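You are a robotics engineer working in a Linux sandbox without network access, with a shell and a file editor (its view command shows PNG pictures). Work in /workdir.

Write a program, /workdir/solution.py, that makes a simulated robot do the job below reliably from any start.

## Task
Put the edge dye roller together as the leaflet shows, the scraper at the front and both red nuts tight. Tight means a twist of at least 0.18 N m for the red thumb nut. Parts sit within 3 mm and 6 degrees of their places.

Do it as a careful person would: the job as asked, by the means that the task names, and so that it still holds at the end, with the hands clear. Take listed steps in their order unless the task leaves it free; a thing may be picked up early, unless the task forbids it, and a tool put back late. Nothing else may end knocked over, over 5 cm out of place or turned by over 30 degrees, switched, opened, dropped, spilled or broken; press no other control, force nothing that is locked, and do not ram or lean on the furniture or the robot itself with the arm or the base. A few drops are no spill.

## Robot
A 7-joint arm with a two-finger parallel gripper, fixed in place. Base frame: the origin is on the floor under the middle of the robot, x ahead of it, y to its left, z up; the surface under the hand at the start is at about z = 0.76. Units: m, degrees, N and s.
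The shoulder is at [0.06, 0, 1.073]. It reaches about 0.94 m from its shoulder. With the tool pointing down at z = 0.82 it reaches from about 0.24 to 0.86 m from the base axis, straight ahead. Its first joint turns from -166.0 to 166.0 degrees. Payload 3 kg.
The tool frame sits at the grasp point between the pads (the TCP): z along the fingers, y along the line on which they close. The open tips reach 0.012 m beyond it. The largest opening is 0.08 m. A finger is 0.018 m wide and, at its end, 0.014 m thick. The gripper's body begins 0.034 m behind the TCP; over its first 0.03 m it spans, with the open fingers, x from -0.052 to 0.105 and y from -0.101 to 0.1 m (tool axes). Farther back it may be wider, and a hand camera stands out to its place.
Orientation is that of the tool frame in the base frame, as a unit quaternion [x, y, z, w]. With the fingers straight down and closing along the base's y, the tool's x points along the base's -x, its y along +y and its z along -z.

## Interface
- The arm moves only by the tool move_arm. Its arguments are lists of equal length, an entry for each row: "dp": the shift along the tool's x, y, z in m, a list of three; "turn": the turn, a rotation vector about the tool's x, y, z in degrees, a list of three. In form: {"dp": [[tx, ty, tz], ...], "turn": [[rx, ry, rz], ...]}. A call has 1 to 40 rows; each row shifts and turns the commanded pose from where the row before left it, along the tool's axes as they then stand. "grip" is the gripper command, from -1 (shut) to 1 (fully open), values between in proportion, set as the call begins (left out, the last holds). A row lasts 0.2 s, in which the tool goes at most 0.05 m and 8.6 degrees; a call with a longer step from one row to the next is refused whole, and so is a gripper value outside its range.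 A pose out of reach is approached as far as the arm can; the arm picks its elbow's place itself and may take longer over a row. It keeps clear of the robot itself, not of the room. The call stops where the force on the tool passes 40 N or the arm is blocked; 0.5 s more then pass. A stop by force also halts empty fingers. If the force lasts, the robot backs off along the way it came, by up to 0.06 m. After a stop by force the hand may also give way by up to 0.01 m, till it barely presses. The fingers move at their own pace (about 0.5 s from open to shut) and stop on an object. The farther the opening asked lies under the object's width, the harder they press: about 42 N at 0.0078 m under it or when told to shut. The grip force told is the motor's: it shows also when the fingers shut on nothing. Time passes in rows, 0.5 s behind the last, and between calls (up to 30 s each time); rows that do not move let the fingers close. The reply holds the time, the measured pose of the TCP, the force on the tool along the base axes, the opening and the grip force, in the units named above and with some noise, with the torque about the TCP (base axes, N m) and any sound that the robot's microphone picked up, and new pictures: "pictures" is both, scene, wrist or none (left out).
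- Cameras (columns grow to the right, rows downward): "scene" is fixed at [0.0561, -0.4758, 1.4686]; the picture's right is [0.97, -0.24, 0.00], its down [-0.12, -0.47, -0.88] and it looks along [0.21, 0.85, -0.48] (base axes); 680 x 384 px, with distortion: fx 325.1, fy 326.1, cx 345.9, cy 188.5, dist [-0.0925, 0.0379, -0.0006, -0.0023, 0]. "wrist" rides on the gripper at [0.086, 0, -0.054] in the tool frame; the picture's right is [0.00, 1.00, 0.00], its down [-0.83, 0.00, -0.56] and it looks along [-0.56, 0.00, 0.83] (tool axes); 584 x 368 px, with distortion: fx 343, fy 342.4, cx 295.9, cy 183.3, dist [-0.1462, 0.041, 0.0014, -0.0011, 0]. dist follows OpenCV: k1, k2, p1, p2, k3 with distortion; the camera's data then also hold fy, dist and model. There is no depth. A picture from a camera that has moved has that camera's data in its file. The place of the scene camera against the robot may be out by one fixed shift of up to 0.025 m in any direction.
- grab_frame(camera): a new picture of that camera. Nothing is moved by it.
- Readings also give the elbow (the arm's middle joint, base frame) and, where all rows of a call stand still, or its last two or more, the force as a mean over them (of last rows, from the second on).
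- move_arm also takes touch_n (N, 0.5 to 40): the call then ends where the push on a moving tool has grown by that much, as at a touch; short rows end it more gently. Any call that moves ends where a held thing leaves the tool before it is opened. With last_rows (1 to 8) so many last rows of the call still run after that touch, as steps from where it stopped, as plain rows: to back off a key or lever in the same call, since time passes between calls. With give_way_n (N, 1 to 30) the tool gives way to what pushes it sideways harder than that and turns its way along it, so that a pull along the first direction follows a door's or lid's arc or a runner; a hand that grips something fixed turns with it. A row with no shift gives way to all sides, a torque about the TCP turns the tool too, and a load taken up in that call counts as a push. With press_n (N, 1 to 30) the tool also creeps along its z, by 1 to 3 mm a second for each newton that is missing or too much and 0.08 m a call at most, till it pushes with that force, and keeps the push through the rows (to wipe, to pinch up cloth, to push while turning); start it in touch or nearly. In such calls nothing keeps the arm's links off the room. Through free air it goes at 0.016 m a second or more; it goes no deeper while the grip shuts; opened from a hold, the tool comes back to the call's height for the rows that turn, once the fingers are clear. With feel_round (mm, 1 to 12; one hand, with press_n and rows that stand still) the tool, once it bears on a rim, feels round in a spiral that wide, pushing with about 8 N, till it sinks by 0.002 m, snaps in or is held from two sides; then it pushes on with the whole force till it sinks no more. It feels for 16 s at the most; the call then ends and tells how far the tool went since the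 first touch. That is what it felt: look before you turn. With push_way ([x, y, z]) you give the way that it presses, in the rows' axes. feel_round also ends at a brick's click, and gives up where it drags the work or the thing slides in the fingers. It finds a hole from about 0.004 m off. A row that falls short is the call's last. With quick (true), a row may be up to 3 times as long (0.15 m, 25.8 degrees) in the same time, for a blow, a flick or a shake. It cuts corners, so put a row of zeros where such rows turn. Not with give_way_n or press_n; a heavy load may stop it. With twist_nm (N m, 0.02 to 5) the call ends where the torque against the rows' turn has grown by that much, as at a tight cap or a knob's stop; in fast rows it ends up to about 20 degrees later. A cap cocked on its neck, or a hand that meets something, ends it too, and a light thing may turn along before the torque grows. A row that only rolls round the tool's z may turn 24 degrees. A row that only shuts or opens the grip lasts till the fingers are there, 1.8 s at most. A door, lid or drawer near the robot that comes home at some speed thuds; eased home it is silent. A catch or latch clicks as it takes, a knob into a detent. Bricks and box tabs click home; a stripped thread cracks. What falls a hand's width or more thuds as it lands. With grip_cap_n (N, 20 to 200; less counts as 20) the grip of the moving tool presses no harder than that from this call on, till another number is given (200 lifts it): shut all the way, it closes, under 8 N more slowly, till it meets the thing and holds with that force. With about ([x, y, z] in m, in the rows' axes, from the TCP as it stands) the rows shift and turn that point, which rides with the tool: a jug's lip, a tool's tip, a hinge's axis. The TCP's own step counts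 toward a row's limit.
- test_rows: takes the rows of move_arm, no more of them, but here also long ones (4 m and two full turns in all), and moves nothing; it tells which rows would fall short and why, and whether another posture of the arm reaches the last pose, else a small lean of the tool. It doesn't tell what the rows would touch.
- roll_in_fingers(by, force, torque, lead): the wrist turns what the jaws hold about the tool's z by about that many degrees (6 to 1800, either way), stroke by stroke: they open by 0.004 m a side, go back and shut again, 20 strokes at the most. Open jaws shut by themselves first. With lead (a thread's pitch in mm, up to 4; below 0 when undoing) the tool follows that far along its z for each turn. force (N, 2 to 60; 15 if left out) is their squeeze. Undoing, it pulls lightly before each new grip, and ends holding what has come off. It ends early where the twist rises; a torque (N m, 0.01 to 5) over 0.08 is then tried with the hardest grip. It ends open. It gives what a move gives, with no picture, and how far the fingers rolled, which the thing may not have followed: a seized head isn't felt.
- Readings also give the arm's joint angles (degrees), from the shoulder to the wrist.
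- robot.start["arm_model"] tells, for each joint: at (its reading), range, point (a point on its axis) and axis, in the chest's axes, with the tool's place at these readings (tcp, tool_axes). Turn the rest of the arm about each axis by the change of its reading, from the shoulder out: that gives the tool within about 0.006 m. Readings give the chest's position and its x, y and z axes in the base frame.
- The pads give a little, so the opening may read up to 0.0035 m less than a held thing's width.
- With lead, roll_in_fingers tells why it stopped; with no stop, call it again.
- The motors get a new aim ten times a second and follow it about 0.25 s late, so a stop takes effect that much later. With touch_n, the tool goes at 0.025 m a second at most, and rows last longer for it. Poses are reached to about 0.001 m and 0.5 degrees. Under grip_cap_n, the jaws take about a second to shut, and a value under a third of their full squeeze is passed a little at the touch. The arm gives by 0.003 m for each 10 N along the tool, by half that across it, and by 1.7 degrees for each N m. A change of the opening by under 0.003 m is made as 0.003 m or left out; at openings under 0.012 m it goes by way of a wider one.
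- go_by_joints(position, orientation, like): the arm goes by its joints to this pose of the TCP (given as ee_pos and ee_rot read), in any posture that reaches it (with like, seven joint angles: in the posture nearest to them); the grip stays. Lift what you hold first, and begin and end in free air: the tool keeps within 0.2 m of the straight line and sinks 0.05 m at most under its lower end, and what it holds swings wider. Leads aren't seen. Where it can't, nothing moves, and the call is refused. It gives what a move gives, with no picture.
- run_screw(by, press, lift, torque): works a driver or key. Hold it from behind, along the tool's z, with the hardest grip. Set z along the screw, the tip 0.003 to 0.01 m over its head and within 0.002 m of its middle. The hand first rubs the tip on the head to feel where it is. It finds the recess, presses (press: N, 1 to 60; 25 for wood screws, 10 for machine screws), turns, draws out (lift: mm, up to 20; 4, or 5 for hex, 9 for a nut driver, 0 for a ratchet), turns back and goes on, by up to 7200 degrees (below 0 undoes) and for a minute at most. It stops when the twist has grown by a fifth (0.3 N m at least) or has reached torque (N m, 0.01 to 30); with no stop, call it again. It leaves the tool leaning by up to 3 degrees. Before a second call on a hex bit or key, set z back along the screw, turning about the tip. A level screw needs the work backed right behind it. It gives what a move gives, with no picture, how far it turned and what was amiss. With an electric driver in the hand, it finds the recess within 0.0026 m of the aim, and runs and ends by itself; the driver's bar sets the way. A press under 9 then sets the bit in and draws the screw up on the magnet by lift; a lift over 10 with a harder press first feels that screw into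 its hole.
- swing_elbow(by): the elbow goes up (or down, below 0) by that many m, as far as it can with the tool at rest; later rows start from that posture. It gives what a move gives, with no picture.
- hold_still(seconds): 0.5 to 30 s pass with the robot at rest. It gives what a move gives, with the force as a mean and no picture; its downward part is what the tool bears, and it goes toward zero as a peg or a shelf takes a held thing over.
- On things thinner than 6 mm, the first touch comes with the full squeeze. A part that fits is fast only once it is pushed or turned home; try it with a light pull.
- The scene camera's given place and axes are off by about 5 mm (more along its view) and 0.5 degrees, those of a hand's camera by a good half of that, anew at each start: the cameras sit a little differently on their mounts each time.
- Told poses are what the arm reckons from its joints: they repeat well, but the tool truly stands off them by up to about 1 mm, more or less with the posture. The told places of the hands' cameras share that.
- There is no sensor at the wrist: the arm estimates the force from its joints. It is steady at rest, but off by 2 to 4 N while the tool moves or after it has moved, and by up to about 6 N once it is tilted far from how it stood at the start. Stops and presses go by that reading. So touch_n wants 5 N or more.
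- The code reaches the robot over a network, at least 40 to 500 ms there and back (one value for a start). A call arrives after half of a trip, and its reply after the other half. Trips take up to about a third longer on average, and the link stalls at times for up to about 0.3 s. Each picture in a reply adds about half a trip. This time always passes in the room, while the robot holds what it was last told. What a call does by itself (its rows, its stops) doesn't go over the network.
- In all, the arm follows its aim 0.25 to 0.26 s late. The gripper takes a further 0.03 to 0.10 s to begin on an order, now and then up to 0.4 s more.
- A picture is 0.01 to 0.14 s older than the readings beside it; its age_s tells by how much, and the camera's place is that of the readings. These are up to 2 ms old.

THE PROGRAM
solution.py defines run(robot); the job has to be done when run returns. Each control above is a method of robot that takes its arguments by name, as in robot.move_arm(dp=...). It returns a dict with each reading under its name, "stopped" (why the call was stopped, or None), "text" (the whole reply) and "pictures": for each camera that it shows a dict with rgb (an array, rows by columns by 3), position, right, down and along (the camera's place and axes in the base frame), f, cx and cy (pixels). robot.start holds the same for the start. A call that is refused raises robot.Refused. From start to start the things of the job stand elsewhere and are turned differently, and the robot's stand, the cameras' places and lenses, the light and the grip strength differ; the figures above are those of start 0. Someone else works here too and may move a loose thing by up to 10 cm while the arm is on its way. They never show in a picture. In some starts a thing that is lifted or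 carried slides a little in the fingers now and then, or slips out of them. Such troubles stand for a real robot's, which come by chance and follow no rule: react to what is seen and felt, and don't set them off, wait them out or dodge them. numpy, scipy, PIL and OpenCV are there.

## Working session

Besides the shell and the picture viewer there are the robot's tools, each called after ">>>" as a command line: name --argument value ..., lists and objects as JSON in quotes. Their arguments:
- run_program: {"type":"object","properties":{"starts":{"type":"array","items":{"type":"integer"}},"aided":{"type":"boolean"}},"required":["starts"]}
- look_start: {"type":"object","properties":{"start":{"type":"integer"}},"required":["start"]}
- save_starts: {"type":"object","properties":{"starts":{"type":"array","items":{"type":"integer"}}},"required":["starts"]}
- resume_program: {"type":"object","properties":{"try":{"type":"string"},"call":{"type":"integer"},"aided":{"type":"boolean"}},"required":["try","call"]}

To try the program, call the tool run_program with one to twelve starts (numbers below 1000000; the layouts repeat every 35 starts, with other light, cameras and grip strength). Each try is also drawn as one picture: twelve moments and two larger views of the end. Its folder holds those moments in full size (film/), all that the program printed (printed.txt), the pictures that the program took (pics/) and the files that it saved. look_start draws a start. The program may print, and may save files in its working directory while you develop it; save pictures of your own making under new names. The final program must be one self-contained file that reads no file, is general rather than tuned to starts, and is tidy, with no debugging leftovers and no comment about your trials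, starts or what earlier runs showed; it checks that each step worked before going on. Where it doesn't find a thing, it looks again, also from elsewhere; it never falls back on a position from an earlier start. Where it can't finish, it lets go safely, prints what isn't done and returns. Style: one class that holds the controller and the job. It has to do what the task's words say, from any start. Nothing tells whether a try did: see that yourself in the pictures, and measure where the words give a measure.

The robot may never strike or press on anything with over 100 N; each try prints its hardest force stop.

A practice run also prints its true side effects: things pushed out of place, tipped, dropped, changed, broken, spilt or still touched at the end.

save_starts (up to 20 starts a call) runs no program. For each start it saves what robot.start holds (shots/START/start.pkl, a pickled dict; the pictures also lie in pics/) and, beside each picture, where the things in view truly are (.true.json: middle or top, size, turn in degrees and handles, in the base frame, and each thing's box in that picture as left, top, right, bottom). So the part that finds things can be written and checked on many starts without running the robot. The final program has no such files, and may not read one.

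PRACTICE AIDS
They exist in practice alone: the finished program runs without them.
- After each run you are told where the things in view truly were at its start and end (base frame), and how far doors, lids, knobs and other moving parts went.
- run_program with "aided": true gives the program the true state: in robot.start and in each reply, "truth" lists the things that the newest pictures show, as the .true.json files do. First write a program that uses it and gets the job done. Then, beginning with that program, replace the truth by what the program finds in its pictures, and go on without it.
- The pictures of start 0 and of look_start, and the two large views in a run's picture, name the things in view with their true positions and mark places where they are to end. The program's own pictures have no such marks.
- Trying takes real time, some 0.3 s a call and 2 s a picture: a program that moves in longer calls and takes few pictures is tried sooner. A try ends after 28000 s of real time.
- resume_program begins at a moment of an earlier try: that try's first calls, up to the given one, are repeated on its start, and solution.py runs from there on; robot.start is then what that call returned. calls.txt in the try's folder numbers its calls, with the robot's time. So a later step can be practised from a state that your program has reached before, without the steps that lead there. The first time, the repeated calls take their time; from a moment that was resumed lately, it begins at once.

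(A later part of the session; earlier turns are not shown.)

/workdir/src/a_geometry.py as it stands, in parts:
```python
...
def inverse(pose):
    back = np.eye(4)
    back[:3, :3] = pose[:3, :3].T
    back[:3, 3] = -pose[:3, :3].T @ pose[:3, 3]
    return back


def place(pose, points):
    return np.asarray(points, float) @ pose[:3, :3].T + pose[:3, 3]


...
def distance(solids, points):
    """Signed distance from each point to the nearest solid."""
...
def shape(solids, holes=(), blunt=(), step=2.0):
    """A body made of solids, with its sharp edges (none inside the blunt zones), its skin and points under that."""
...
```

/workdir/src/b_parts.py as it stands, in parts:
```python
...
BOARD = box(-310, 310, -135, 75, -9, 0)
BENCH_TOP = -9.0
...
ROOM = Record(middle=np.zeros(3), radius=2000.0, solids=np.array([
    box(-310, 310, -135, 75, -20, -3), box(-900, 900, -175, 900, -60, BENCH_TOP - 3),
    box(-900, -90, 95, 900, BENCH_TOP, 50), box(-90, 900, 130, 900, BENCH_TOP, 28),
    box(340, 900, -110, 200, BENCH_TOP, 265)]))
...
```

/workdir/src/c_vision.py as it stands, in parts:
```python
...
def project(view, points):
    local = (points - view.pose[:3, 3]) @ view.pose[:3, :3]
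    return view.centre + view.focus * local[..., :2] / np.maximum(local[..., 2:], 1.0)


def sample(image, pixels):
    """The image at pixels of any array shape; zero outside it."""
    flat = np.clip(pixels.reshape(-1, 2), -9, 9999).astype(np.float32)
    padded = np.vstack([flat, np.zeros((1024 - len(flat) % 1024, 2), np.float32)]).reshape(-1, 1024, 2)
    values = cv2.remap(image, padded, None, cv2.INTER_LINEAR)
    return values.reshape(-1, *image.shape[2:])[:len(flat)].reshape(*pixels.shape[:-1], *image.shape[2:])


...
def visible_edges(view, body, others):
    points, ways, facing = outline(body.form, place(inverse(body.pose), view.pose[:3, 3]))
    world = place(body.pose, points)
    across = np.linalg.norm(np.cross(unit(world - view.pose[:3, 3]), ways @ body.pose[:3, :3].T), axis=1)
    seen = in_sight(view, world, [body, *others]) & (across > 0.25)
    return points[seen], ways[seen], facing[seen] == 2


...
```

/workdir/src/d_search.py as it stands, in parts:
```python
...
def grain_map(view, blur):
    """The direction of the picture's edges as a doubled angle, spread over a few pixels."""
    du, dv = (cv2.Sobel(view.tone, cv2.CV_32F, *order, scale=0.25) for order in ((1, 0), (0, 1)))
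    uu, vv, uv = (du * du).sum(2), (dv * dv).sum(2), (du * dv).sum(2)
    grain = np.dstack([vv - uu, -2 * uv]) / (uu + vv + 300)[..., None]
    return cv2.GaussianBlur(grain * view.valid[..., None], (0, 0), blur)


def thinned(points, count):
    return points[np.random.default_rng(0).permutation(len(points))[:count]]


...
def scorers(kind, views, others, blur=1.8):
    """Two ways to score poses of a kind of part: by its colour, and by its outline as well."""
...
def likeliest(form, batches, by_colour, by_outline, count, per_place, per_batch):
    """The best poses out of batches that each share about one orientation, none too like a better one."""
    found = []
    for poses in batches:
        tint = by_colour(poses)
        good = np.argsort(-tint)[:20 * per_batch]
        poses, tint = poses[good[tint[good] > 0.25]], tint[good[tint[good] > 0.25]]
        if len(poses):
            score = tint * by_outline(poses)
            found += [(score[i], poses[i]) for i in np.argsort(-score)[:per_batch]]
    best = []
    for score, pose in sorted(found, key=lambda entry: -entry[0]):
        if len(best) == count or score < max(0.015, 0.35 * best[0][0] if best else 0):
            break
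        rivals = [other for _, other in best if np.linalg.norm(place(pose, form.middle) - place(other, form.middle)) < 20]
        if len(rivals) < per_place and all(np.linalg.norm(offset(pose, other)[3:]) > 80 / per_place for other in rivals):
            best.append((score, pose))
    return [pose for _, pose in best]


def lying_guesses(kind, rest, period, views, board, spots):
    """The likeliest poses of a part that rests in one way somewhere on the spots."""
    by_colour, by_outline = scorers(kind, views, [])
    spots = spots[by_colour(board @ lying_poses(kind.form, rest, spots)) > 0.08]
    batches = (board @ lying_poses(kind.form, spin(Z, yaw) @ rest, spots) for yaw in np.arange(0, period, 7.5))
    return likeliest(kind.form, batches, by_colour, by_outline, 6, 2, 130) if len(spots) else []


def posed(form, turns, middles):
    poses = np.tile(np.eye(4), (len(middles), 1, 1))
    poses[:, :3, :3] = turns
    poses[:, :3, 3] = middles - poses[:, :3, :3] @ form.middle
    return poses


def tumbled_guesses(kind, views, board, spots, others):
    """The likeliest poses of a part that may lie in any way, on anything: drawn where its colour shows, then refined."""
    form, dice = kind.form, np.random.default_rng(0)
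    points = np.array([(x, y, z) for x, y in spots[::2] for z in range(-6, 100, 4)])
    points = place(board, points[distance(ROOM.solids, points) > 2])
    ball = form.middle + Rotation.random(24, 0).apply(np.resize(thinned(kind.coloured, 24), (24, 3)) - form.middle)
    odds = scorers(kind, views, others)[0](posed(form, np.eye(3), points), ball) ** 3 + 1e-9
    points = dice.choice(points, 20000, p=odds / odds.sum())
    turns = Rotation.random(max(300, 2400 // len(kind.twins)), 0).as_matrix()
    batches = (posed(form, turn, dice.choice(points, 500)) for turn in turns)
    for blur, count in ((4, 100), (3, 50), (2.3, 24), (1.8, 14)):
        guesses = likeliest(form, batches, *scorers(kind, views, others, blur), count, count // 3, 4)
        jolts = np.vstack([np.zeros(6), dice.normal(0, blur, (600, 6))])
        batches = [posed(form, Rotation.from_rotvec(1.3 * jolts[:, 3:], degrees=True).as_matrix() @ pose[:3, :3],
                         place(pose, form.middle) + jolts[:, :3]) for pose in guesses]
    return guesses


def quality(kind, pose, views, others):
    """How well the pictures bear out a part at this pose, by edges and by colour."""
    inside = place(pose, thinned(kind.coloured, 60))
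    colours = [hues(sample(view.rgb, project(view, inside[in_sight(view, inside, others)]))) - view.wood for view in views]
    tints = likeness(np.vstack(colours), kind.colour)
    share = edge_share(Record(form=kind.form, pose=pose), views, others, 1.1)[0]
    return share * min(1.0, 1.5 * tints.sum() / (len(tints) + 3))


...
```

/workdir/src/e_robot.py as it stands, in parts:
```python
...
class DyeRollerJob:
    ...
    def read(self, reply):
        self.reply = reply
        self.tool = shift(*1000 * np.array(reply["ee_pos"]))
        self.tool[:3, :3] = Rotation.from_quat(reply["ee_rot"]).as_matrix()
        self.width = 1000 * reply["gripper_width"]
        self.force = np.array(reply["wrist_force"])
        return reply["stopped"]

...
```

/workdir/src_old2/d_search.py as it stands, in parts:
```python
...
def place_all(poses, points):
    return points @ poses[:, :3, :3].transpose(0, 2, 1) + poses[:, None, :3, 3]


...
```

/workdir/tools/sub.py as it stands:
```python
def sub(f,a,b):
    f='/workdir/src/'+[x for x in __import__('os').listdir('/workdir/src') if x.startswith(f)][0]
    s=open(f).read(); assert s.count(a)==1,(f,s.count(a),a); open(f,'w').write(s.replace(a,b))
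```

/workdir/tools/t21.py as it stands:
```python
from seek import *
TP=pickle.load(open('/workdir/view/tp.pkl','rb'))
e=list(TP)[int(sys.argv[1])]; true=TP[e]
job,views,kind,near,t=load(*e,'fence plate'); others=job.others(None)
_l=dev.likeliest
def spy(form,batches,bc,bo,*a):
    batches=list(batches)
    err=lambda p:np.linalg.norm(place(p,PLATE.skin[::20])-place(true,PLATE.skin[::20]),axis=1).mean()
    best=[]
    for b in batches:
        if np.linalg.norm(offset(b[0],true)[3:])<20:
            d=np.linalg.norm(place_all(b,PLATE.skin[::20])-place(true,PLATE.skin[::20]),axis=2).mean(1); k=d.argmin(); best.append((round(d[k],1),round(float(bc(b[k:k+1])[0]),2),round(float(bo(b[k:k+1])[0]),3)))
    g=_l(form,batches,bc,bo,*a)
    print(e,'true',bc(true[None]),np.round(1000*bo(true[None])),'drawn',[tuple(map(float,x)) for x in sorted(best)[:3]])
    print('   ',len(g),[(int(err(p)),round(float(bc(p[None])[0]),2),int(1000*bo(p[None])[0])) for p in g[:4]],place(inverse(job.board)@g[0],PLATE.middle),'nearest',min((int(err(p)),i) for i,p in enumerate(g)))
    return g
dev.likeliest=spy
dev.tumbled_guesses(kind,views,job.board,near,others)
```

```bash
cd /workdir/tools; export OMP_NUM_THREADS=1 OPENBLAS_NUM_THREADS=1; cat > /tmp/e.py <<'E'
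from sub import sub
s=open('/workdir/src/d_search.py').read()
a=s.index("def tumbled_guesses("); b=s.index("def quality(")
s=s[:a]+'''def relief(board, bodies):
    """A quick measure of how high points are above the board and all that stands on it."""
    cell, back = 5.0, inverse(board)
    tops = np.full((200, 200), BENCH_TOP, np.float32)
    tops[74:115, 39:162] = 0
    points = place(back, np.vstack([place(body.pose, body.form.core) for body in bodies]))
    np.maximum.at(tops, tuple(np.clip(np.round(points[:, 1::-1] / cell).astype(int) + 100, 0, 199).T), points[:, 2] + 2)

    def above(world):
        local = place(back, world)
        return local[..., 2] - sample(tops, local[..., :2] / cell + 100)

    return above


def tumbled_guesses(kind, views, board, spots, others):
    """The likeliest poses of a part that may lie in any way, on anything: drawn where its colour shows, then refined."""
    form, dice, above = kind.form, np.random.default_rng(0), relief(board, others)
    points = np.array([(x, y, z) for x, y in spots[::2] for z in range(-6, 100, 4)])
    points = place(board, points[distance(ROOM.solids, points) > 2])
    ball = form.middle + Rotation.random(24, 0).apply(np.resize(thinned(kind.coloured, 24), (24, 3)) - form.middle)
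    odds = scorers(kind, views, others)[0](posed(form, np.eye(3), points), ball) ** 3 + 1e-9
    odds *= abs(above(points) - form.radius / 2) < form.radius / 2 + 20
    points = dice.choice(points, 20000, p=odds / odds.sum())
    turns = Rotation.random(max(300, 2400 // len(kind.twins)), 0).as_matrix()
    batches = (posed(form, turn, dice.choice(points, 1000)) for turn in turns)
    probes = thinned(form.core, 40)

    def supported(poses):
        heights = above(place_all(poses, probes))
        return poses[((heights < -3).mean(1) < 0.15) & (heights.min(1) < 10)]

    for blur, count in ((4, 100), (3, 50), (2.3, 24), (1.8, 14)):
        guesses = likeliest(form, map(supported, batches), *scorers(kind, views, others, blur), count, count // 3, 4)
        jolts = np.vstack([np.zeros(6), dice.normal(0, blur, (600, 6))])
        batches = [posed(form, Rotation.from_rotvec(1.3 * jolts[:, 3:], degrees=True).as_matrix() @ pose[:3, :3],
                         place(pose, form.middle) + jolts[:, :3]) for pose in guesses]
    return guesses


'''+s[b:]
open('/workdir/src/d_search.py','w').write(s)
E
PYTHONPATH=. python /tmp/e.py; sed -i 's/    batches=list(batches)/    batches=[b for b in batches if len(b)]/' t21.py; time (python t21.py 0 > /tmp/s0.txt & python t21.py 1 > /tmp/s1.txt; wait); cat /tmp/s0.txt /tmp/s1.txt
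```

```text
('025_start6', 90) true [0.45] [193.] drawn [(7.8, 0.36, 0.074), (8.8, 0.34, 0.087), (10.8, 0.37, 0.069)]
    100 [(103, 0.7, 181), (89, 0.81, 122), (101, 0.71, 135), (106, 0.79, 119)] [ 9. 57. 18.] nearest (14, 96)
('025_start6', 90) true [0.45] [223.] drawn [(6.2, 0.16, 0.135), (14.2, 0.43, 0.094), (15.1, 0.19, 0.092)]
    50 [(97, 0.76, 211), (118, 0.83, 198), (104, 0.8, 191), (99, 0.8, 193)] [ 6.3  50.39 22.77] nearest (17, 48)
('025_start6', 90) true [0.45] [251.] drawn [(9.6, 0.16, 0.151)]
    24 [(96, 0.87, 222), (109, 0.81, 230), (90, 0.84, 211), (82, 0.73, 242)] [ 3.16 45.12 22.98] nearest (82, 3)
('025_start6', 90) true [0.45] [278.] drawn []
    14 [(98, 0.76, 299), (95, 0.84, 260), (185, 0.75, 227), (92, 0.84, 249)] [ 4.86 49.8  23.1 ] nearest (83, 6)
('025_start23', 94) true [0.86] [173.] drawn [(7.8, 0.76, 0.057)]
    100 [(172, 0.74, 119), (44, 0.69, 124), (44, 0.7, 120), (59, 0.79, 103)] [  42. -147.   26.] nearest (8, 26)
('025_start23', 94) true [0.86] [207.] drawn [(3.0, 0.89, 0.156)]
    50 [(58, 0.88, 174), (202, 0.68, 192), (3, 0.89, 156), (58, 0.85, 157)] [44.67 14.83 55.37] nearest (3, 2)
('025_start23', 94) true [0.86] [240.] drawn [(1.0, 0.89, 0.237), (2.6, 0.88, 0.195)]
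    24 [(1, 0.89, 236), (203, 0.76, 231), (185, 0.79, 222), (58, 0.88, 193)] [52.5  16.92 63.43] nearest (1, 0)
('025_start23', 94) true [0.86] [269.] drawn [(0.7, 0.87, 0.246), (2.5, 0.87, 0.206)]
    14 [(1, 0.89, 262), (202, 0.74, 282), (188, 0.8, 254), (58, 0.88, 229)] [52.5  16.92 63.43] nearest (1, 0)
real	0m33.691s
user	1m3.896s
sys	0m2.503s
```

```bash
cd /workdir/tools; export OMP_NUM_THREADS=1 OPENBLAS_NUM_THREADS=1; cat > /tmp/e.py <<'E'
from sub import sub
sub('d_','''def grain_map(view, blur):
    """The direction of the picture's edges as a doubled angle, spread over a few pixels."""
''','''def grain_map(view, known, blur):
    """The direction of those edges in the picture that are not the known bodies', as a doubled angle, spread out."""
    fresh = view.valid.copy()
    for body in known:
        points = visible_edges(view, body, [other for other in known if other is not body])[0]
        for pixel in np.round(project(view, place(body.pose, points))).astype(int):
            cv2.circle(fresh, pixel.tolist(), 2, 0.2, -1)
''')
sub('d_','grain * view.valid[..., None]','grain * fresh[..., None]')
sub('d_','grain_map(view, blur) for','grain_map(view, others, blur) for')
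E
PYTHONPATH=. python /tmp/e.py; time (python t21.py 0 > /tmp/s0.txt & python t21.py 1 > /tmp/s1.txt; wait); cat /tmp/s0.txt /tmp/s1.txt
```

```text
('025_start6', 90) true [0.45] [167.] drawn [(7.8, 0.36, 0.066), (8.8, 0.34, 0.077), (10.8, 0.37, 0.06)]
    94 [(103, 0.7, 157), (143, 0.77, 123), (134, 0.63, 116), (154, 0.75, 94)] [ 9. 57. 18.] nearest (14, 40)
('025_start6', 90) true [0.45] [193.] drawn [(6.2, 0.16, 0.113), (7.8, 0.28, 0.114), (11.9, 0.39, 0.082)]
    50 [(118, 0.83, 190), (121, 0.77, 195), (104, 0.8, 183), (107, 0.79, 170)] [ 6.81 59.4  15.  ] nearest (13, 15)
('025_start6', 90) true [0.45] [217.] drawn [(7.6, 0.16, 0.141), (9.0, 0.16, 0.102), (9.5, 0.15, 0.114)]
    24 [(119, 0.83, 210), (141, 0.77, 243), (106, 0.77, 219), (120, 0.81, 207)] [10.09 61.51 10.42] nearest (101, 7)
('025_start6', 90) true [0.45] [239.] drawn []
    14 [(185, 0.75, 227), (132, 0.79, 252), (136, 0.8, 246), (107, 0.81, 238)] [ -54.17 -151.53   30.11] nearest (105, 9)
('025_start23', 94) true [0.86] [143.] drawn [(7.8, 0.76, 0.046)]
    100 [(172, 0.74, 119), (44, 0.69, 112), (44, 0.7, 110), (74, 0.66, 110)] [  42. -147.   26.] nearest (8, 29)
('025_start23', 94) true [0.86] [171.] drawn [(3.0, 0.89, 0.135)]
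    50 [(202, 0.68, 192), (203, 0.63, 191), (58, 0.88, 144), (186, 0.77, 164)] [ -48.35 -149.71   32.54] nearest (3, 8)
('025_start23', 94) true [0.86] [198.] drawn [(1.0, 0.89, 0.197), (2.6, 0.88, 0.164)]
    24 [(203, 0.76, 231), (1, 0.89, 196), (185, 0.79, 222), (188, 0.8, 210)] [ -51.28 -148.65   38.31] nearest (1, 1)
('025_start23', 94) true [0.86] [222.] drawn [(0.7, 0.87, 0.204), (2.5, 0.87, 0.169)]
    14 [(202, 0.74, 282), (188, 0.8, 254), (1, 0.89, 216), (181, 0.8, 224)] [ -52.03 -148.13   38.61] nearest (1, 2)
real	0m35.264s
user	1m7.262s
sys	0m2.280s
```

```bash
cd /workdir/tools; export OMP_NUM_THREADS=1 OPENBLAS_NUM_THREADS=1; cat > /tmp/e.py <<'E'
from sub import sub
sub('d_','(count + 0.2) / (count + 0.5) * (count > 0)','1.3 * count / (count + 1)')
E
PYTHONPATH=. python /tmp/e.py; time (python t21.py 0 > /tmp/s0.txt & python t21.py 1 > /tmp/s1.txt; wait); cat /tmp/s0.txt /tmp/s1.txt
```

```text
('025_start6', 90) true [0.48] [178.] drawn [(8.0, 0.38, 0.08), (8.3, 0.43, 0.077), (9.7, 0.37, 0.083)]
    100 [(114, 0.56, 126), (61, 0.69, 95), (37, 0.6, 105), (101, 0.7, 87)] [ 9. 57. 18.] nearest (18, 5)
('025_start6', 90) true [0.48] [206.] drawn [(10.5, 0.42, 0.082), (10.9, 0.43, 0.077), (11.7, 0.44, 0.069)]
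    50 [(106, 0.76, 190), (109, 0.79, 180), (111, 0.81, 174), (112, 0.77, 181)] [-0.52 55.64 21.48] nearest (14, 20)
('025_start6', 90) true [0.48] [231.] drawn [(7.7, 0.41, 0.128), (9.4, 0.26, 0.102), (9.9, 0.18, 0.128)]
    24 [(114, 0.79, 222), (103, 0.8, 216), (130, 0.77, 216), (111, 0.78, 208)] [12.45 57.87 16.46] nearest (16, 15)
('025_start6', 90) true [0.48] [255.] drawn [(10.6, 0.18, 0.137)]
    14 [(114, 0.81, 237), (127, 0.81, 236), (103, 0.8, 225), (109, 0.8, 222)] [14.85 58.47 15.5 ] nearest (14, 12)
('025_start23', 94) true [0.92] [153.] drawn [(9.2, 0.76, 0.034)]
    100 [(59, 0.84, 111), (46, 0.78, 110), (48, 0.76, 104), (72, 0.83, 89)] [48. 15. 58.] nearest (11, 26)
('025_start23', 94) true [0.92] [183.] drawn [(5.2, 0.89, 0.129)]
    50 [(59, 0.88, 146), (5, 0.89, 129), (10, 0.81, 131), (59, 0.86, 120)] [47.47 12.82 58.15] nearest (5, 1)
('025_start23', 94) true [0.92] [211.] drawn [(1.4, 0.89, 0.171), (3.4, 0.93, 0.161), (5.3, 0.94, 0.117)]
    24 [(2, 0.94, 184), (59, 0.95, 165), (6, 0.88, 156), (37, 0.91, 149)] [53.25 17.64 63.29] nearest (2, 0)
('025_start23', 94) true [0.92] [237.] drawn [(1.2, 0.93, 0.239), (3.0, 0.91, 0.166), (8.6, 0.77, 0.113)]
    13 [(1, 0.93, 239), (59, 0.94, 188), (37, 0.91, 155), (58, 0.91, 119)] [52.11 17.15 62.47] nearest (1, 0)
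real	0m35.119s
user	1m6.037s
sys	0m2.278s
```

```bash
cd /workdir/tools; export OMP_NUM_THREADS=1 OPENBLAS_NUM_THREADS=1; cat > /tmp/e.py <<'E'
from sub import sub
sub('d_','''def grain_map(view, known, blur):
    """The direction of those edges in the picture that are not the known bodies', as a doubled angle, spread out."""
    fresh = view.valid.copy()
    for body in known:
        points = visible_edges(view, body, [other for other in known if other is not body])[0]
        for pixel in np.round(project(view, place(body.pose, points))).astype(int):
            cv2.circle(fresh, pixel.tolist(), 2, 0.2, -1)
''','''def muted(view, known):
    """The view with little weight on the edges of the known bodies."""
    weight = view.weight.copy()
    for body in known:
        points = visible_edges(view, body, [other for other in known if other is not body])[0]
        for pixel in np.round(project(view, place(body.pose, points))).astype(int):
            cv2.circle(weight, pixel.tolist(), 2, 0.3, -1)
    return Record(**dict(vars(view), weight=weight))


def grain_map(view, blur):
    """The direction of the picture's edges as a doubled angle, spread over a few pixels."""
''')
sub('d_','grain * fresh[..., None]','grain * view.weight[..., None]')
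sub('d_','grain_map(view, others, blur) for','grain_map(view, blur) for')
sub('c_','- view.wood, ranges) * view.valid' if 0 else 'valid=valid.astype(np.float32), centre','weight=valid.astype(np.float32), centre')
sub('c_','sample(view.valid, project(view, points)) > 0.99','sample(view.weight, project(view, points)) > 0.25')
sub('d_','ranges) * view.valid','ranges) * view.weight')
sub('d_','''relief(board, others)
''','''relief(board, others)
    views = [muted(view, others + [Record(form=BOARD_FORM, pose=board)]) for view in views]
''')
sub('b_','BENCH_TOP = -9.0\n','BOARD_FORM = shape([BOARD], step=3.0)\nBENCH_TOP = -9.0\n')
E
PYTHONPATH=. python /tmp/e.py; time (python t21.py 0 > /tmp/s0.txt & python t21.py 1 > /tmp/s1.txt; wait); cat /tmp/s0.txt /tmp/s1.txt
```

```text
('025_start6', 90) true [0.43] [205.] drawn [(7.6, 0.37, 0.087), (9.0, 0.35, 0.077), (9.9, 0.14, 0.067)]
    100 [(57, 0.58, 107), (59, 0.61, 102), (57, 0.51, 118), (72, 0.45, 120)] [72. -6. 22.] nearest (10, 89)
('025_start6', 90) true [0.43] [236.] drawn [(5.0, 0.37, 0.141), (7.2, 0.4, 0.085), (7.4, 0.39, 0.071)]
    50 [(59, 0.61, 163), (60, 0.67, 140), (188, 0.53, 172), (14, 0.55, 155)] [ 56.68 -21.15  49.82] nearest (6, 9)
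('025_start6', 90) true [0.43] [266.] drawn [(3.2, 0.48, 0.196), (7.5, 0.23, 0.111), (10.1, 0.14, 0.096)]
    24 [(6, 0.6, 212), (59, 0.62, 178), (140, 0.62, 189), (174, 0.6, 203)] [ 65.15 -22.12  56.74] nearest (6, 0)
('025_start6', 90) true [0.43] [293.] drawn [(2.8, 0.5, 0.244), (8.9, 0.16, 0.149), (9.0, 0.14, 0.129)]
    14 [(5, 0.65, 215), (173, 0.6, 233), (142, 0.62, 205), (191, 0.51, 259)] [ 67.55 -21.52  55.78] nearest (5, 0)
('025_start23', 94) true [0.77] [174.] drawn [(8.5, 0.65, 0.081)]
    100 [(45, 0.6, 122), (42, 0.73, 89), (40, 0.66, 98), (44, 0.68, 92)] [57. 24. 46.] nearest (10, 71)
('025_start23', 94) true [0.77] [208.] drawn [(2.7, 0.7, 0.149)]
    50 [(2, 0.7, 149), (58, 0.68, 143), (48, 0.7, 116), (184, 0.62, 138)] [50.96 17.87 65.  ] nearest (2, 0)
('025_start23', 94) true [0.77] [239.] drawn [(1.9, 0.71, 0.192), (2.3, 0.73, 0.183), (2.7, 0.74, 0.217)]
    24 [(2, 0.74, 216), (58, 0.67, 186), (37, 0.77, 155), (182, 0.62, 169)] [51.97 18.74 61.24] nearest (2, 0)
('025_start23', 94) true [0.77] [268.] drawn [(1.6, 0.74, 0.247), (2.4, 0.75, 0.186), (9.4, 0.61, 0.091)]
    14 [(1, 0.77, 255), (58, 0.67, 200), (37, 0.79, 167), (182, 0.65, 196)] [51.31 17.6  63.06] nearest (1, 0)
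real	0m38.859s
user	1m12.629s
sys	0m3.075s
```

```bash
cd /workdir/tools; export OMP_NUM_THREADS=1 OPENBLAS_NUM_THREADS=1; cat > /tmp/e.py <<'E'
from sub import sub
s=open('/workdir/src/d_search.py').read()
a=s.index("    best = []\n    for score, pose in sorted(found"); b=s.index("def lying_guesses(")
s=s[:a]+'''    found.sort(key=lambda entry: -entry[0])
    best, likeness_limit = np.zeros((0, 4, 4)), 1 + 2 * np.cos(np.radians(max(10, 80 / per_place)))
    for score, pose in found:
        if len(best) == count or score < max(0.015, 0.3 * found[0][0]):
            break
        rivals = best[np.linalg.norm((best - pose) @ np.r_[form.middle, 1], axis=1) < 20]
        if len(rivals) < per_place and ((rivals * pose)[:, :3, :3].sum((1, 2)) < likeness_limit).all():
            best = np.concatenate([best, [pose]])
    return list(best)


'''+s[b:]
s=s.replace("((4, 100), (3, 50), (2.3, 24), (1.8, 14))","((4, 400), (3.3, 100), (2.7, 40), (2.2, 20), (1.8, 14))").replace("(600, 6)","(400, 6)")
open('/workdir/src/d_search.py','w').write(s)
E
PYTHONPATH=. python /tmp/e.py; (python seek.py 0 2 > /tmp/s0.txt &  python seek.py 1 2 > /tmp/s1.txt; wait); sort -k4,5 /tmp/s0.txt /tmp/s1.txt
```

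```text
OK   023_start3 56 bearing block 0 [(0.57, 1, 0), (0.57, 1, 0)] wrong 0.00 22s
OK   024_start22 46 bearing block 90 [(0.7, 2, 0), (0.7, 2, 0)] wrong 0.29 17s
OK   024_start30 35 bearing block 90 [(0.72, 2, 0), (0.72, 2, 0)] wrong 0.35 18s
OK   024_start30 77 bearing block 0 [(0.74, 2, 0), (0.74, 2, 0)] wrong 0.00 16s
OK   025_start18 44 bearing block 0 [(0.76, 2, 0), (0.76, 2, 0)] wrong 0.00 19s
OK   025_start20 68 bearing block 87 [(0.69, 2, 0), (0.69, 2, 0)] wrong 0.38 22s
OK   025_start6 37 bearing block 0 [(0.73, 1, 0), (0.73, 1, 0)] wrong 0.00 16s
OK   025_start6 46 bearing block 0 [(0.67, 1, 0), (0.67, 1, 0)] wrong 0.37 22s
OK   025_start9 69 bearing block 0 [(0.71, 1, 0), (0.71, 1, 0)] wrong 0.38 21s
OK   023_start3 24 dye tank 0 [(0.7, 3, 0), (0.7, 3, 0)] wrong 0.33 32s
OK   024_start22 20 dye tank 0 [(0.72, 4, 0), (0.72, 4, 0)] wrong 0.29 31s
OK   024_start26 18 dye tank 0 [(0.72, 3, 0), (0.72, 3, 0)] wrong 0.37 30s
OK   025_start15 18 dye tank 23 [(0.77, 4, 0), (0.77, 4, 0)] wrong 0.00 33s
OK   025_start20 18 dye tank 0 [(0.71, 3, 0), (0.71, 3, 0)] wrong 0.31 32s
OK   025_start23 27 dye tank 0 [(0.69, 3, 0), (0.69, 3, 0)] wrong 0.39 28s
OK   025_start9 18 dye tank 31 [(0.73, 4, 0), (0.73, 4, 0)] wrong 0.37 34s
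OK   024_start26 72 fence plate 23 [(0.73, 1, 0), (0.73, 1, 0)] wrong 0.33 31s
OK   025_start0 81 fence plate 0 [(0.72, 1, 0), (0.55, 1, 0)] wrong 0.37 38s
OK   025_start23 94 fence plate 41 [(0.63, 3, 0), (0.48, 206, 0)] wrong 0.48 36s
OK   025_start6 90 fence plate 59 [(0.65, 0, 0), (0.53, 12, 0)] wrong 0.53 39s
OK   024_start3 82 roller 0 [(0.54, 1, 0), (0.54, 1, 0)] wrong 0.00 6s
OK   025_start20 128 roller 0 [(0.61, 1, 0), (0.61, 1, 0)] wrong 0.00 6s
OK   025_start23 83 roller 0 [(0.64, 2, 0), (0.63, 2, 0)] wrong 0.00 6s
OK   025_start6 79 roller 0 [(0.62, 1, 0), (0.62, 1, 0)] wrong 0.00 8s
OK   025_start0 64 roller 35 [(0.56, 1, 0), (0.56, 1, 0)] wrong 0.00 6s
OK   025_start11 66 roller 7 [(0.51, 1, 0), (0.51, 1, 0)] wrong 0.00 6s
FAIL 025_start20 36 scraper 0 [(0.49, 9, 0)] wrong 0.49 10s
OK   025_start0 26 scraper 0 [(0.62, 2, 0), (0.62, 2, 0)] wrong 0.00 9s
OK   025_start11 28 scraper 0 [(0.61, 2, 0), (0.61, 2, 0)] wrong 0.00 8s
OK   025_start6 26 scraper 0 [(0.32, 4, 0), (0.31, 10, 0)] wrong 0.31 8s
OK   025_start9 37 scraper 103 [(0.62, 2, 0), (0.62, 2, 0)] wrong 0.00 10s
OK   025_start18 26 scraper 42 [(0.65, 2, 0), (0.65, 2, 0)] wrong 0.00 11s
OK   025_start23 44 scraper 46 [(0.64, 3, 0), (0.64, 3, 0)] wrong 0.00 12s
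OK   025_start15 41 scraper 90 [(0.65, 2, 0), (0.65, 2, 0)] wrong 0.00 10s
OK   023_start8 106 thumb nut 64 [(0.68, 2, 0), (0.68, 2, 0)] wrong 0.00 7s
OK   025_start20 153 thumb nut 0 [(0.7, 2, 0), (0.69, 2, 0)] wrong 0.00 7s
OK   025_start20 170 thumb nut 64 [(0.67, 1, 0), (0.52, 3, 0)] wrong 0.33 7s
```

```bash
cd /workdir; grep -h "sits" runs/02[345]_*/log.txt | sed 's/^\[[^]]*\] sits //' | awk '{n=$1; if ($2!~/^[0-9]/){n=$1 $2; a=$3;b=$4} else {a=$2;b=$3}; print n,a,b}' | sort -k1,1 -k2,2n | awk '{c[$1]++; if(c[$1]<=5) s[$1]=s[$1]" "$2"/"$3; l[$1]=$2} END{for(k in c) print k,c[k],s[k],"max",l[k]}'; grep -h "sight" runs/02[345]_*/log.txt | sed 's/^\[[^]]*\] sight //' | awk '{n=$1; if ($2!~/^[0-9]/){n=$1 $2; a=$3} else {a=$2}; print n,a}' | sort -k1,1 -k2,2n | awk '{c[$1]++; if(c[$1]<=8) s[$1]=s[$1]" "$2; l[$1]=$2} END{for(k in c) print k,c[k],s[k],"max",l[k]}'; grep -h "  base" runs/02[45]_*/log.txt | awk '{print $4}' | sort -n | head -20 | tr '\n' ' '; echo; awk -F'[c ]' '$2>=100 && $2<=200' runs/025_start15/log.txt | cut -c1-170 | head -50
```

```text
scraper 28  0.53/0.45 0.55/0.37 0.55/0.49 0.56/0.5 0.56/0.55 max 0.69
bearingblock 55  0.13/0.66 0.16/0.68 0.16/0.68 0.46/0.46 0.48/0.48 max 0.73
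dyetank 30  0.58/0.58 0.58/0.59 0.6/0.6 0.61/0.61 0.62/0.62 max 0.72
roller 24  0.56/0.56 0.56/0.56 0.57/0.57 0.57/0.58 0.58/0.58 max 0.69
thumbnut 44  0.61/0.61 0.61/0.62 0.62/0.62 0.63/0.63 0.63/0.65 max 0.7
fenceplate 23  0.6/0.6 0.61/0.61 0.63/0.63 0.63/0.63 0.64/0.64 max 0.74
scraper 125  0.0 0.17 0.49 0.51 0.52 0.52 0.52 0.53 max 0.75
bearingblock 217  0.47 0.52 0.54 0.55 0.56 0.56 0.57 0.58 max 0.73
dyetank 80  0.54 0.57 0.59 0.59 0.61 0.61 0.62 0.62 max 0.72
roller 52  0.53 0.54 0.54 0.55 0.55 0.56 0.58 0.58 max 0.67
thumbnut 96  0.39 0.41 0.41 0.41 0.42 0.46 0.47 0.47 max 0.66
fenceplate 53  0.53 0.54 0.55 0.59 0.6 0.61 0.61 0.61 max 0.75
0.25 0.25 0.25 0.26 0.26 0.26 0.27 0.33 0.34 0.35 0.35 0.35 0.38 0.38 0.39 0.39 0.39 0.4 0.4 0.4 
[c102 p35] MISHAP the scraper slipped out of the fingers
[c106 p36]   base 0.59 [-0.32  0.    0.75 -0.01  0.   -0.1 ]
[c110 p38] inspect scraper 0.0 [ 1.71  0.08 -7.27  2.91 -0.2  -1.77]
[c120 p43] inspect scraper 0.39 [-0.35 -0.56  4.48 -1.59  1.92  0.47]
[c124 p45] inspect scraper 0.34 [  1.89  -5.43   7.58 -15.46  -7.45   3.53]
[c124 p45]    [('beari', [-118, 17, 0, 0, 0, 86], 0.69), ('beari', [-292, -132, 0, 0, 0, 55], 0.65), ('rolle', [170, -85, 24, 0, 0, 0], 0.59), ('fence', [202, 31, -1, 0, 
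[c124 p45]    [('beari', [-118, 17, 0, 0, 0, 86], 0.69), ('beari', [-292, -132, 0, 0, 0, 55], 0.65), ('rolle', [170, -85, 24, 0, 0, 0], 0.59), ('fence', [202, 31, -1, 0, 
[c128 p47] inspect scraper 0.66 [ 0.88  0.97 -1.84  0.18  0.43  1.03]
[c128 p47] plan scraper 39.71 21 [-18.95   0.    35.35   0.   132.     0.  ] [  0.  -24.4  24.3   0.    0.  180. ]
[c131 p48] refit scraper 0.65 0.65 [ 0.15 -0.16  0.07 -0.28  0.33 -0.55]
[c138 p48] gripped 2.3 38.2 [-0.4  2.4 -2.8] [-0.37  0.46  0.65  0.28 -0.21  0.02]
[c141 p49] sight scraper 0.65 [-0.39  0.19  0.5  -0.04  0.13  0.01]
[c141 p49]   base 0.58 [-0.09  0.76 -0.42  0.15 -0.1   0.08]
[c141 p49]   off [-0.88  1.86 49.09 -0.14 -0.14 -0.28]
[c144 p50] sight scraper 0.66 [-0.9  -0.15  1.4   0.15  0.44 -0.04]
[c144 p50]   base 0.54 [ 0.01 -0.04  0.31  0.17 -0.1  -0.  ]
[c144 p50]   off [-1.46  1.22 40.71 -0.35 -0.55  0.12]
[c146 p51] sight scraper 0.69 [-0.62 -0.04  0.95  0.03  0.31 -0.04]
[c146 p51]   base 0.55 [ 0.01 -0.06 -0.12  0.15 -0.11  0.04]
[c146 p51]   off [-0.23  0.98 35.01  0.04  0.   -0.39]
[c148 p52] sight scraper 0.68 [ 0.16 -0.03  0.99  0.03 -0.28 -0.01]
[c148 p52]   base 0.53 [-0.38  0.37 -0.37 -0.17 -0.25  0.12]
[c148 p52]   off [-0.34  1.16 28.64  0.24  0.16 -0.03]
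[c149 p52]    stopped: stopped in row 5: the force on the tool changed by as much as was asked; the commanded pose now lies on the ro [ 2.2 -2.8  0.6]
[c149 p52]   lowered [ 0.46 -0.3  24.91  0.24  0.16 -0.03] [ 2.2 -2.8  0.6]
[c150 p52]    stopped: stopped in row 2: it sank and bears again, or is held from two sides; the commanded pose is now the measured o [ 1.5 -1.3  3.3]
[c151 p53] sight scraper 0.0 [ 0. -0.  0.  0.  0. -0.]
[c151 p53] MISHAP the scraper does not lie in the fingers as it should
[c158 p54]   base 0.42 [ 0.09 -1.17  0.59  0.04  0.   -0.15]
[c162 p56] inspect scraper 0.11 [-0.92  0.05  2.86 -1.77 -2.78 -0.49]
[c172 p61] inspect scraper 0.36 [ 1.24  1.01 -0.45  0.12 -1.17  3.69]
[c176 p63] inspect scraper 0.36 [ 1.37  1.15 -1.46  0.66 -1.22  3.75]
[c176 p63]    [('beari', [-118, 17, 0, 0, 0, 86], 0.69), ('beari', [-292, -132, 0, 0, 0, 55], 0.65), ('rolle', [170, -85, 24, 0, 0, 0], 0.59), ('fence', [202, 31, -1, 0, 
[c176 p63]    [('beari', [-118, 17, 0, 0, 0, 86], 0.69), ('beari', [-292, -132, 0, 0, 0, 55], 0.65), ('rolle', [170, -85, 24, 0, 0, 0], 0.59), ('fence', [202, 31, -1, 0, 
[c180 p65] inspect scraper 0.65 [ 0.04 -0.35 -0.31  0.26  0.13  0.38]
[c180 p65] NO GRASP scraper
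[c180 p65] PARK scraper 17.84 21 [-14.   0.  30.   0.  90.   0.] [-248.26   -3.81   24.01  -10.43   89.47   10.86]
[c183 p66] refit scraper 0.69 0.7 [-0.34  0.23 -0.25 -0.16 -0.08 -0.24]
[c189 p66] gripped 2.6 38.3 [ 2.4  1.7 -1.5] [-0.23 -0.48  0.79  0.14  0.06 -0.13]
[c192 p67] sight scraper 0.75 [ 0.03 -0.31 -0.72 -0.14 -0.9  -0.3 ]
[c192 p67]   off [-0.84 -0.44 22.97 -0.29 -0.74  0.43]
[c195 p68] sight scraper 0.75 [ 0.17 -0.01 -0.18  0.01 -0.18 -0.02]
[c195 p68]   off [ 0.24  0.37 14.65 -0.12 -0.45 -0.03]
[c197 p69] sight scraper 0.75 [ 0.13 -0.01 -0.1  -0.   -0.04  0.  ]
[c197 p69]   off [ 0.19 -0.43  9.46 -0.26  0.22 -0.05]
[c199 p70] sight scraper 0.72 [ 0.37 -0.   -0.3   0.02 -0.12 -0.02]
[c199 p70]   off [-0.87  0.66  3.89  0.04 -0.14  0.02]
[c200 p70]    stopped: stopped in row 3: the force on the tool changed by as much as was asked; the commanded pose now lies on the ro [ 1.2 -0.1  2. ]
[c200 p70]   lowered [ 0.4   0.46  1.34  0.04 -0.14 -0.09] [ 1.2 -0.1  2. ]
```

```bash
cd /workdir; grep -E "DROP|MISHAP|PARK|NO GRASP|plan |gripped|refit" runs/025_start20/log.txt | awk -F'[c ]' '$2>=170 && $2<=420' | cut -c1-190 | head -40
```

```text
[c172 p61] plan bearing block 8.17 78 [   1.88    0.     33.9  -179.75   -0.      9.42] [-42.   0.  20.   0.   0. 180.]
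[c175 p62] refit bearing block 0.73 0.74 [ 0.33 -0.44 -0.43 -0.12 -0.12  0.05]
[c181 p62] gripped 59.8 33.9 [ 0.4 -1.3  0.7] [-0.45 -0.59  0.1  -0.44  0.02  0.04]
[c183 p62] DROP bearing block [-41.15   0.66 125.61]
[c186 p62] MISHAP the bearing block slipped out of the fingers
[c204 p70] PARK bearing block 77.25 62 [  6.02   6.69  21.9   85.58 -32.85 -32.85] [-249.2   -70.98   18.36   46.78  -80.91   46.78]
[c207 p71] refit bearing block 0.68 0.69 [-0.38  0.32  0.49  0.1  -0.02  0.02]
[c212 p71] gripped 49.3 34.8 [1.  2.2 2.2] [ 0.45  0.69  0.74  0.43 -0.49  0.04]
[c212 p71] MISHAP the bearing block was not gripped
[c224 p76] PARK bearing block 89.75 62 [  6.47   8.9   21.9   86.76 -28.19 -28.19] [-249.47  -65.64   18.28   46.03  -81.2    46.03]
[c227 p77] refit bearing block 0.67 0.69 [-0.48  0.24  0.13  0.21  0.04  0.31]
[c234 p77] gripped 49.3 33.9 [0.5 2.5 1.5] [ 0.79  0.77  1.21  0.65 -0.34 -0.01]
[c234 p77] MISHAP the bearing block was not gripped
[c246 p82] PARK bearing block 99.73 62 [  4.68   5.2   21.9   85.58 -32.85 -32.85] [-249.68  -59.64   18.21   45.27  -81.5    45.27]
[c249 p83] refit bearing block 0.63 0.65 [-0.3   0.14  0.19 -0.01  0.02  0.24]
[c255 p83] gripped 49.7 34.3 [1.7 3.7 0.6] [ 0.85  0.98  0.3   0.26 -0.81  0.21]
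[c255 p83] MISHAP the bearing block was not gripped
[c267 p88] PARK bearing block 86.62 62 [  -8.82   12.14   21.9   -34.65  106.65 -106.65] [-251.61  -92.46   18.2   -88.78   54.21   88.78]
[c270 p89] refit bearing block 0.67 0.68 [ 0.67 -0.31 -0.19 -0.14 -0.22 -0.33]
[c275 p89] gripped 49.3 34.3 [ 3.3  1.2 -1.8] [ 0.28  1.4   0.65  0.73 -0.09  0.35]
[c275 p89] MISHAP the bearing block was not gripped
[c287 p94] PARK bearing block 33.28 32 [  0.    16.    30.    98.86 -98.86  44.01] [-236.21   27.61   -0.69    0.      0.    131.6 ]
[c290 p95] refit bearing block 0.71 0.71 [ 0.2   0.29 -0.06 -0.12  0.35  0.31]
[c296 p95] gripped 13.6 34.0 [-0.6 -0.8  1.9] [-0.57 -0.1  -0.51  0.07 -0.   -0.15]
[c316 p101] plan bearing block 8.65 78 [   1.88    0.     33.9    -0.   -174.     -0.  ] [-42.   0.  20.   0.   0. 180.]
[c319 p102] refit bearing block 0.75 0.76 [-0.2   0.25 -0.33  0.05 -0.15  0.05]
[c325 p102] gripped 59.8 34.4 [ 0.3 -0.7 -0.3] [-0.33 -0.11  0.69  0.11 -0.22 -0.04]
[c351 p111] plan bearing block 8.57 78 [   1.88    0.     33.9  -179.75   -0.      9.42] [42.  0. 20.  0.  0.  0.]
[c354 p112] refit bearing block 0.75 0.75 [-0.2  -0.59  0.07 -0.13  0.16 -0.06]
[c358 p112] gripped 59.8 33.9 [ 0.5 -1.9  0.6] [ 0.21  0.37  0.11  0.16 -0.    0.4 ]
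[c381 p121] plan roller 14.07 34 [  0.     0.    20.   127.28 127.28   0.  ] [  0.   0.  56.   0.   0. 180.]
[c384 p122] refit roller 0.57 0.58 [ 0.15  0.05 -0.04  0.02  0.02 -0.02]
[c389 p122] gripped 15.7 33.9 [ 1.2 -2.5 -0.5] [-0.21 -0.32  0.06  0.11 -0.   -0.03]
[c390 p122] DROP roller [170.2  -84.92  54.45]
[c393 p122] MISHAP the roller slipped out of the fingers
[c411 p130] plan roller 19.56 34 [   0.     -8.13   18.27 -114.04 -114.04  -24.24] [  0.     0.    56.    -0.   -37.42 176.07]
[c414 p131] refit roller 0.64 0.65 [ 0.06  0.12  0.22  0.04  0.04 -0.  ]
```

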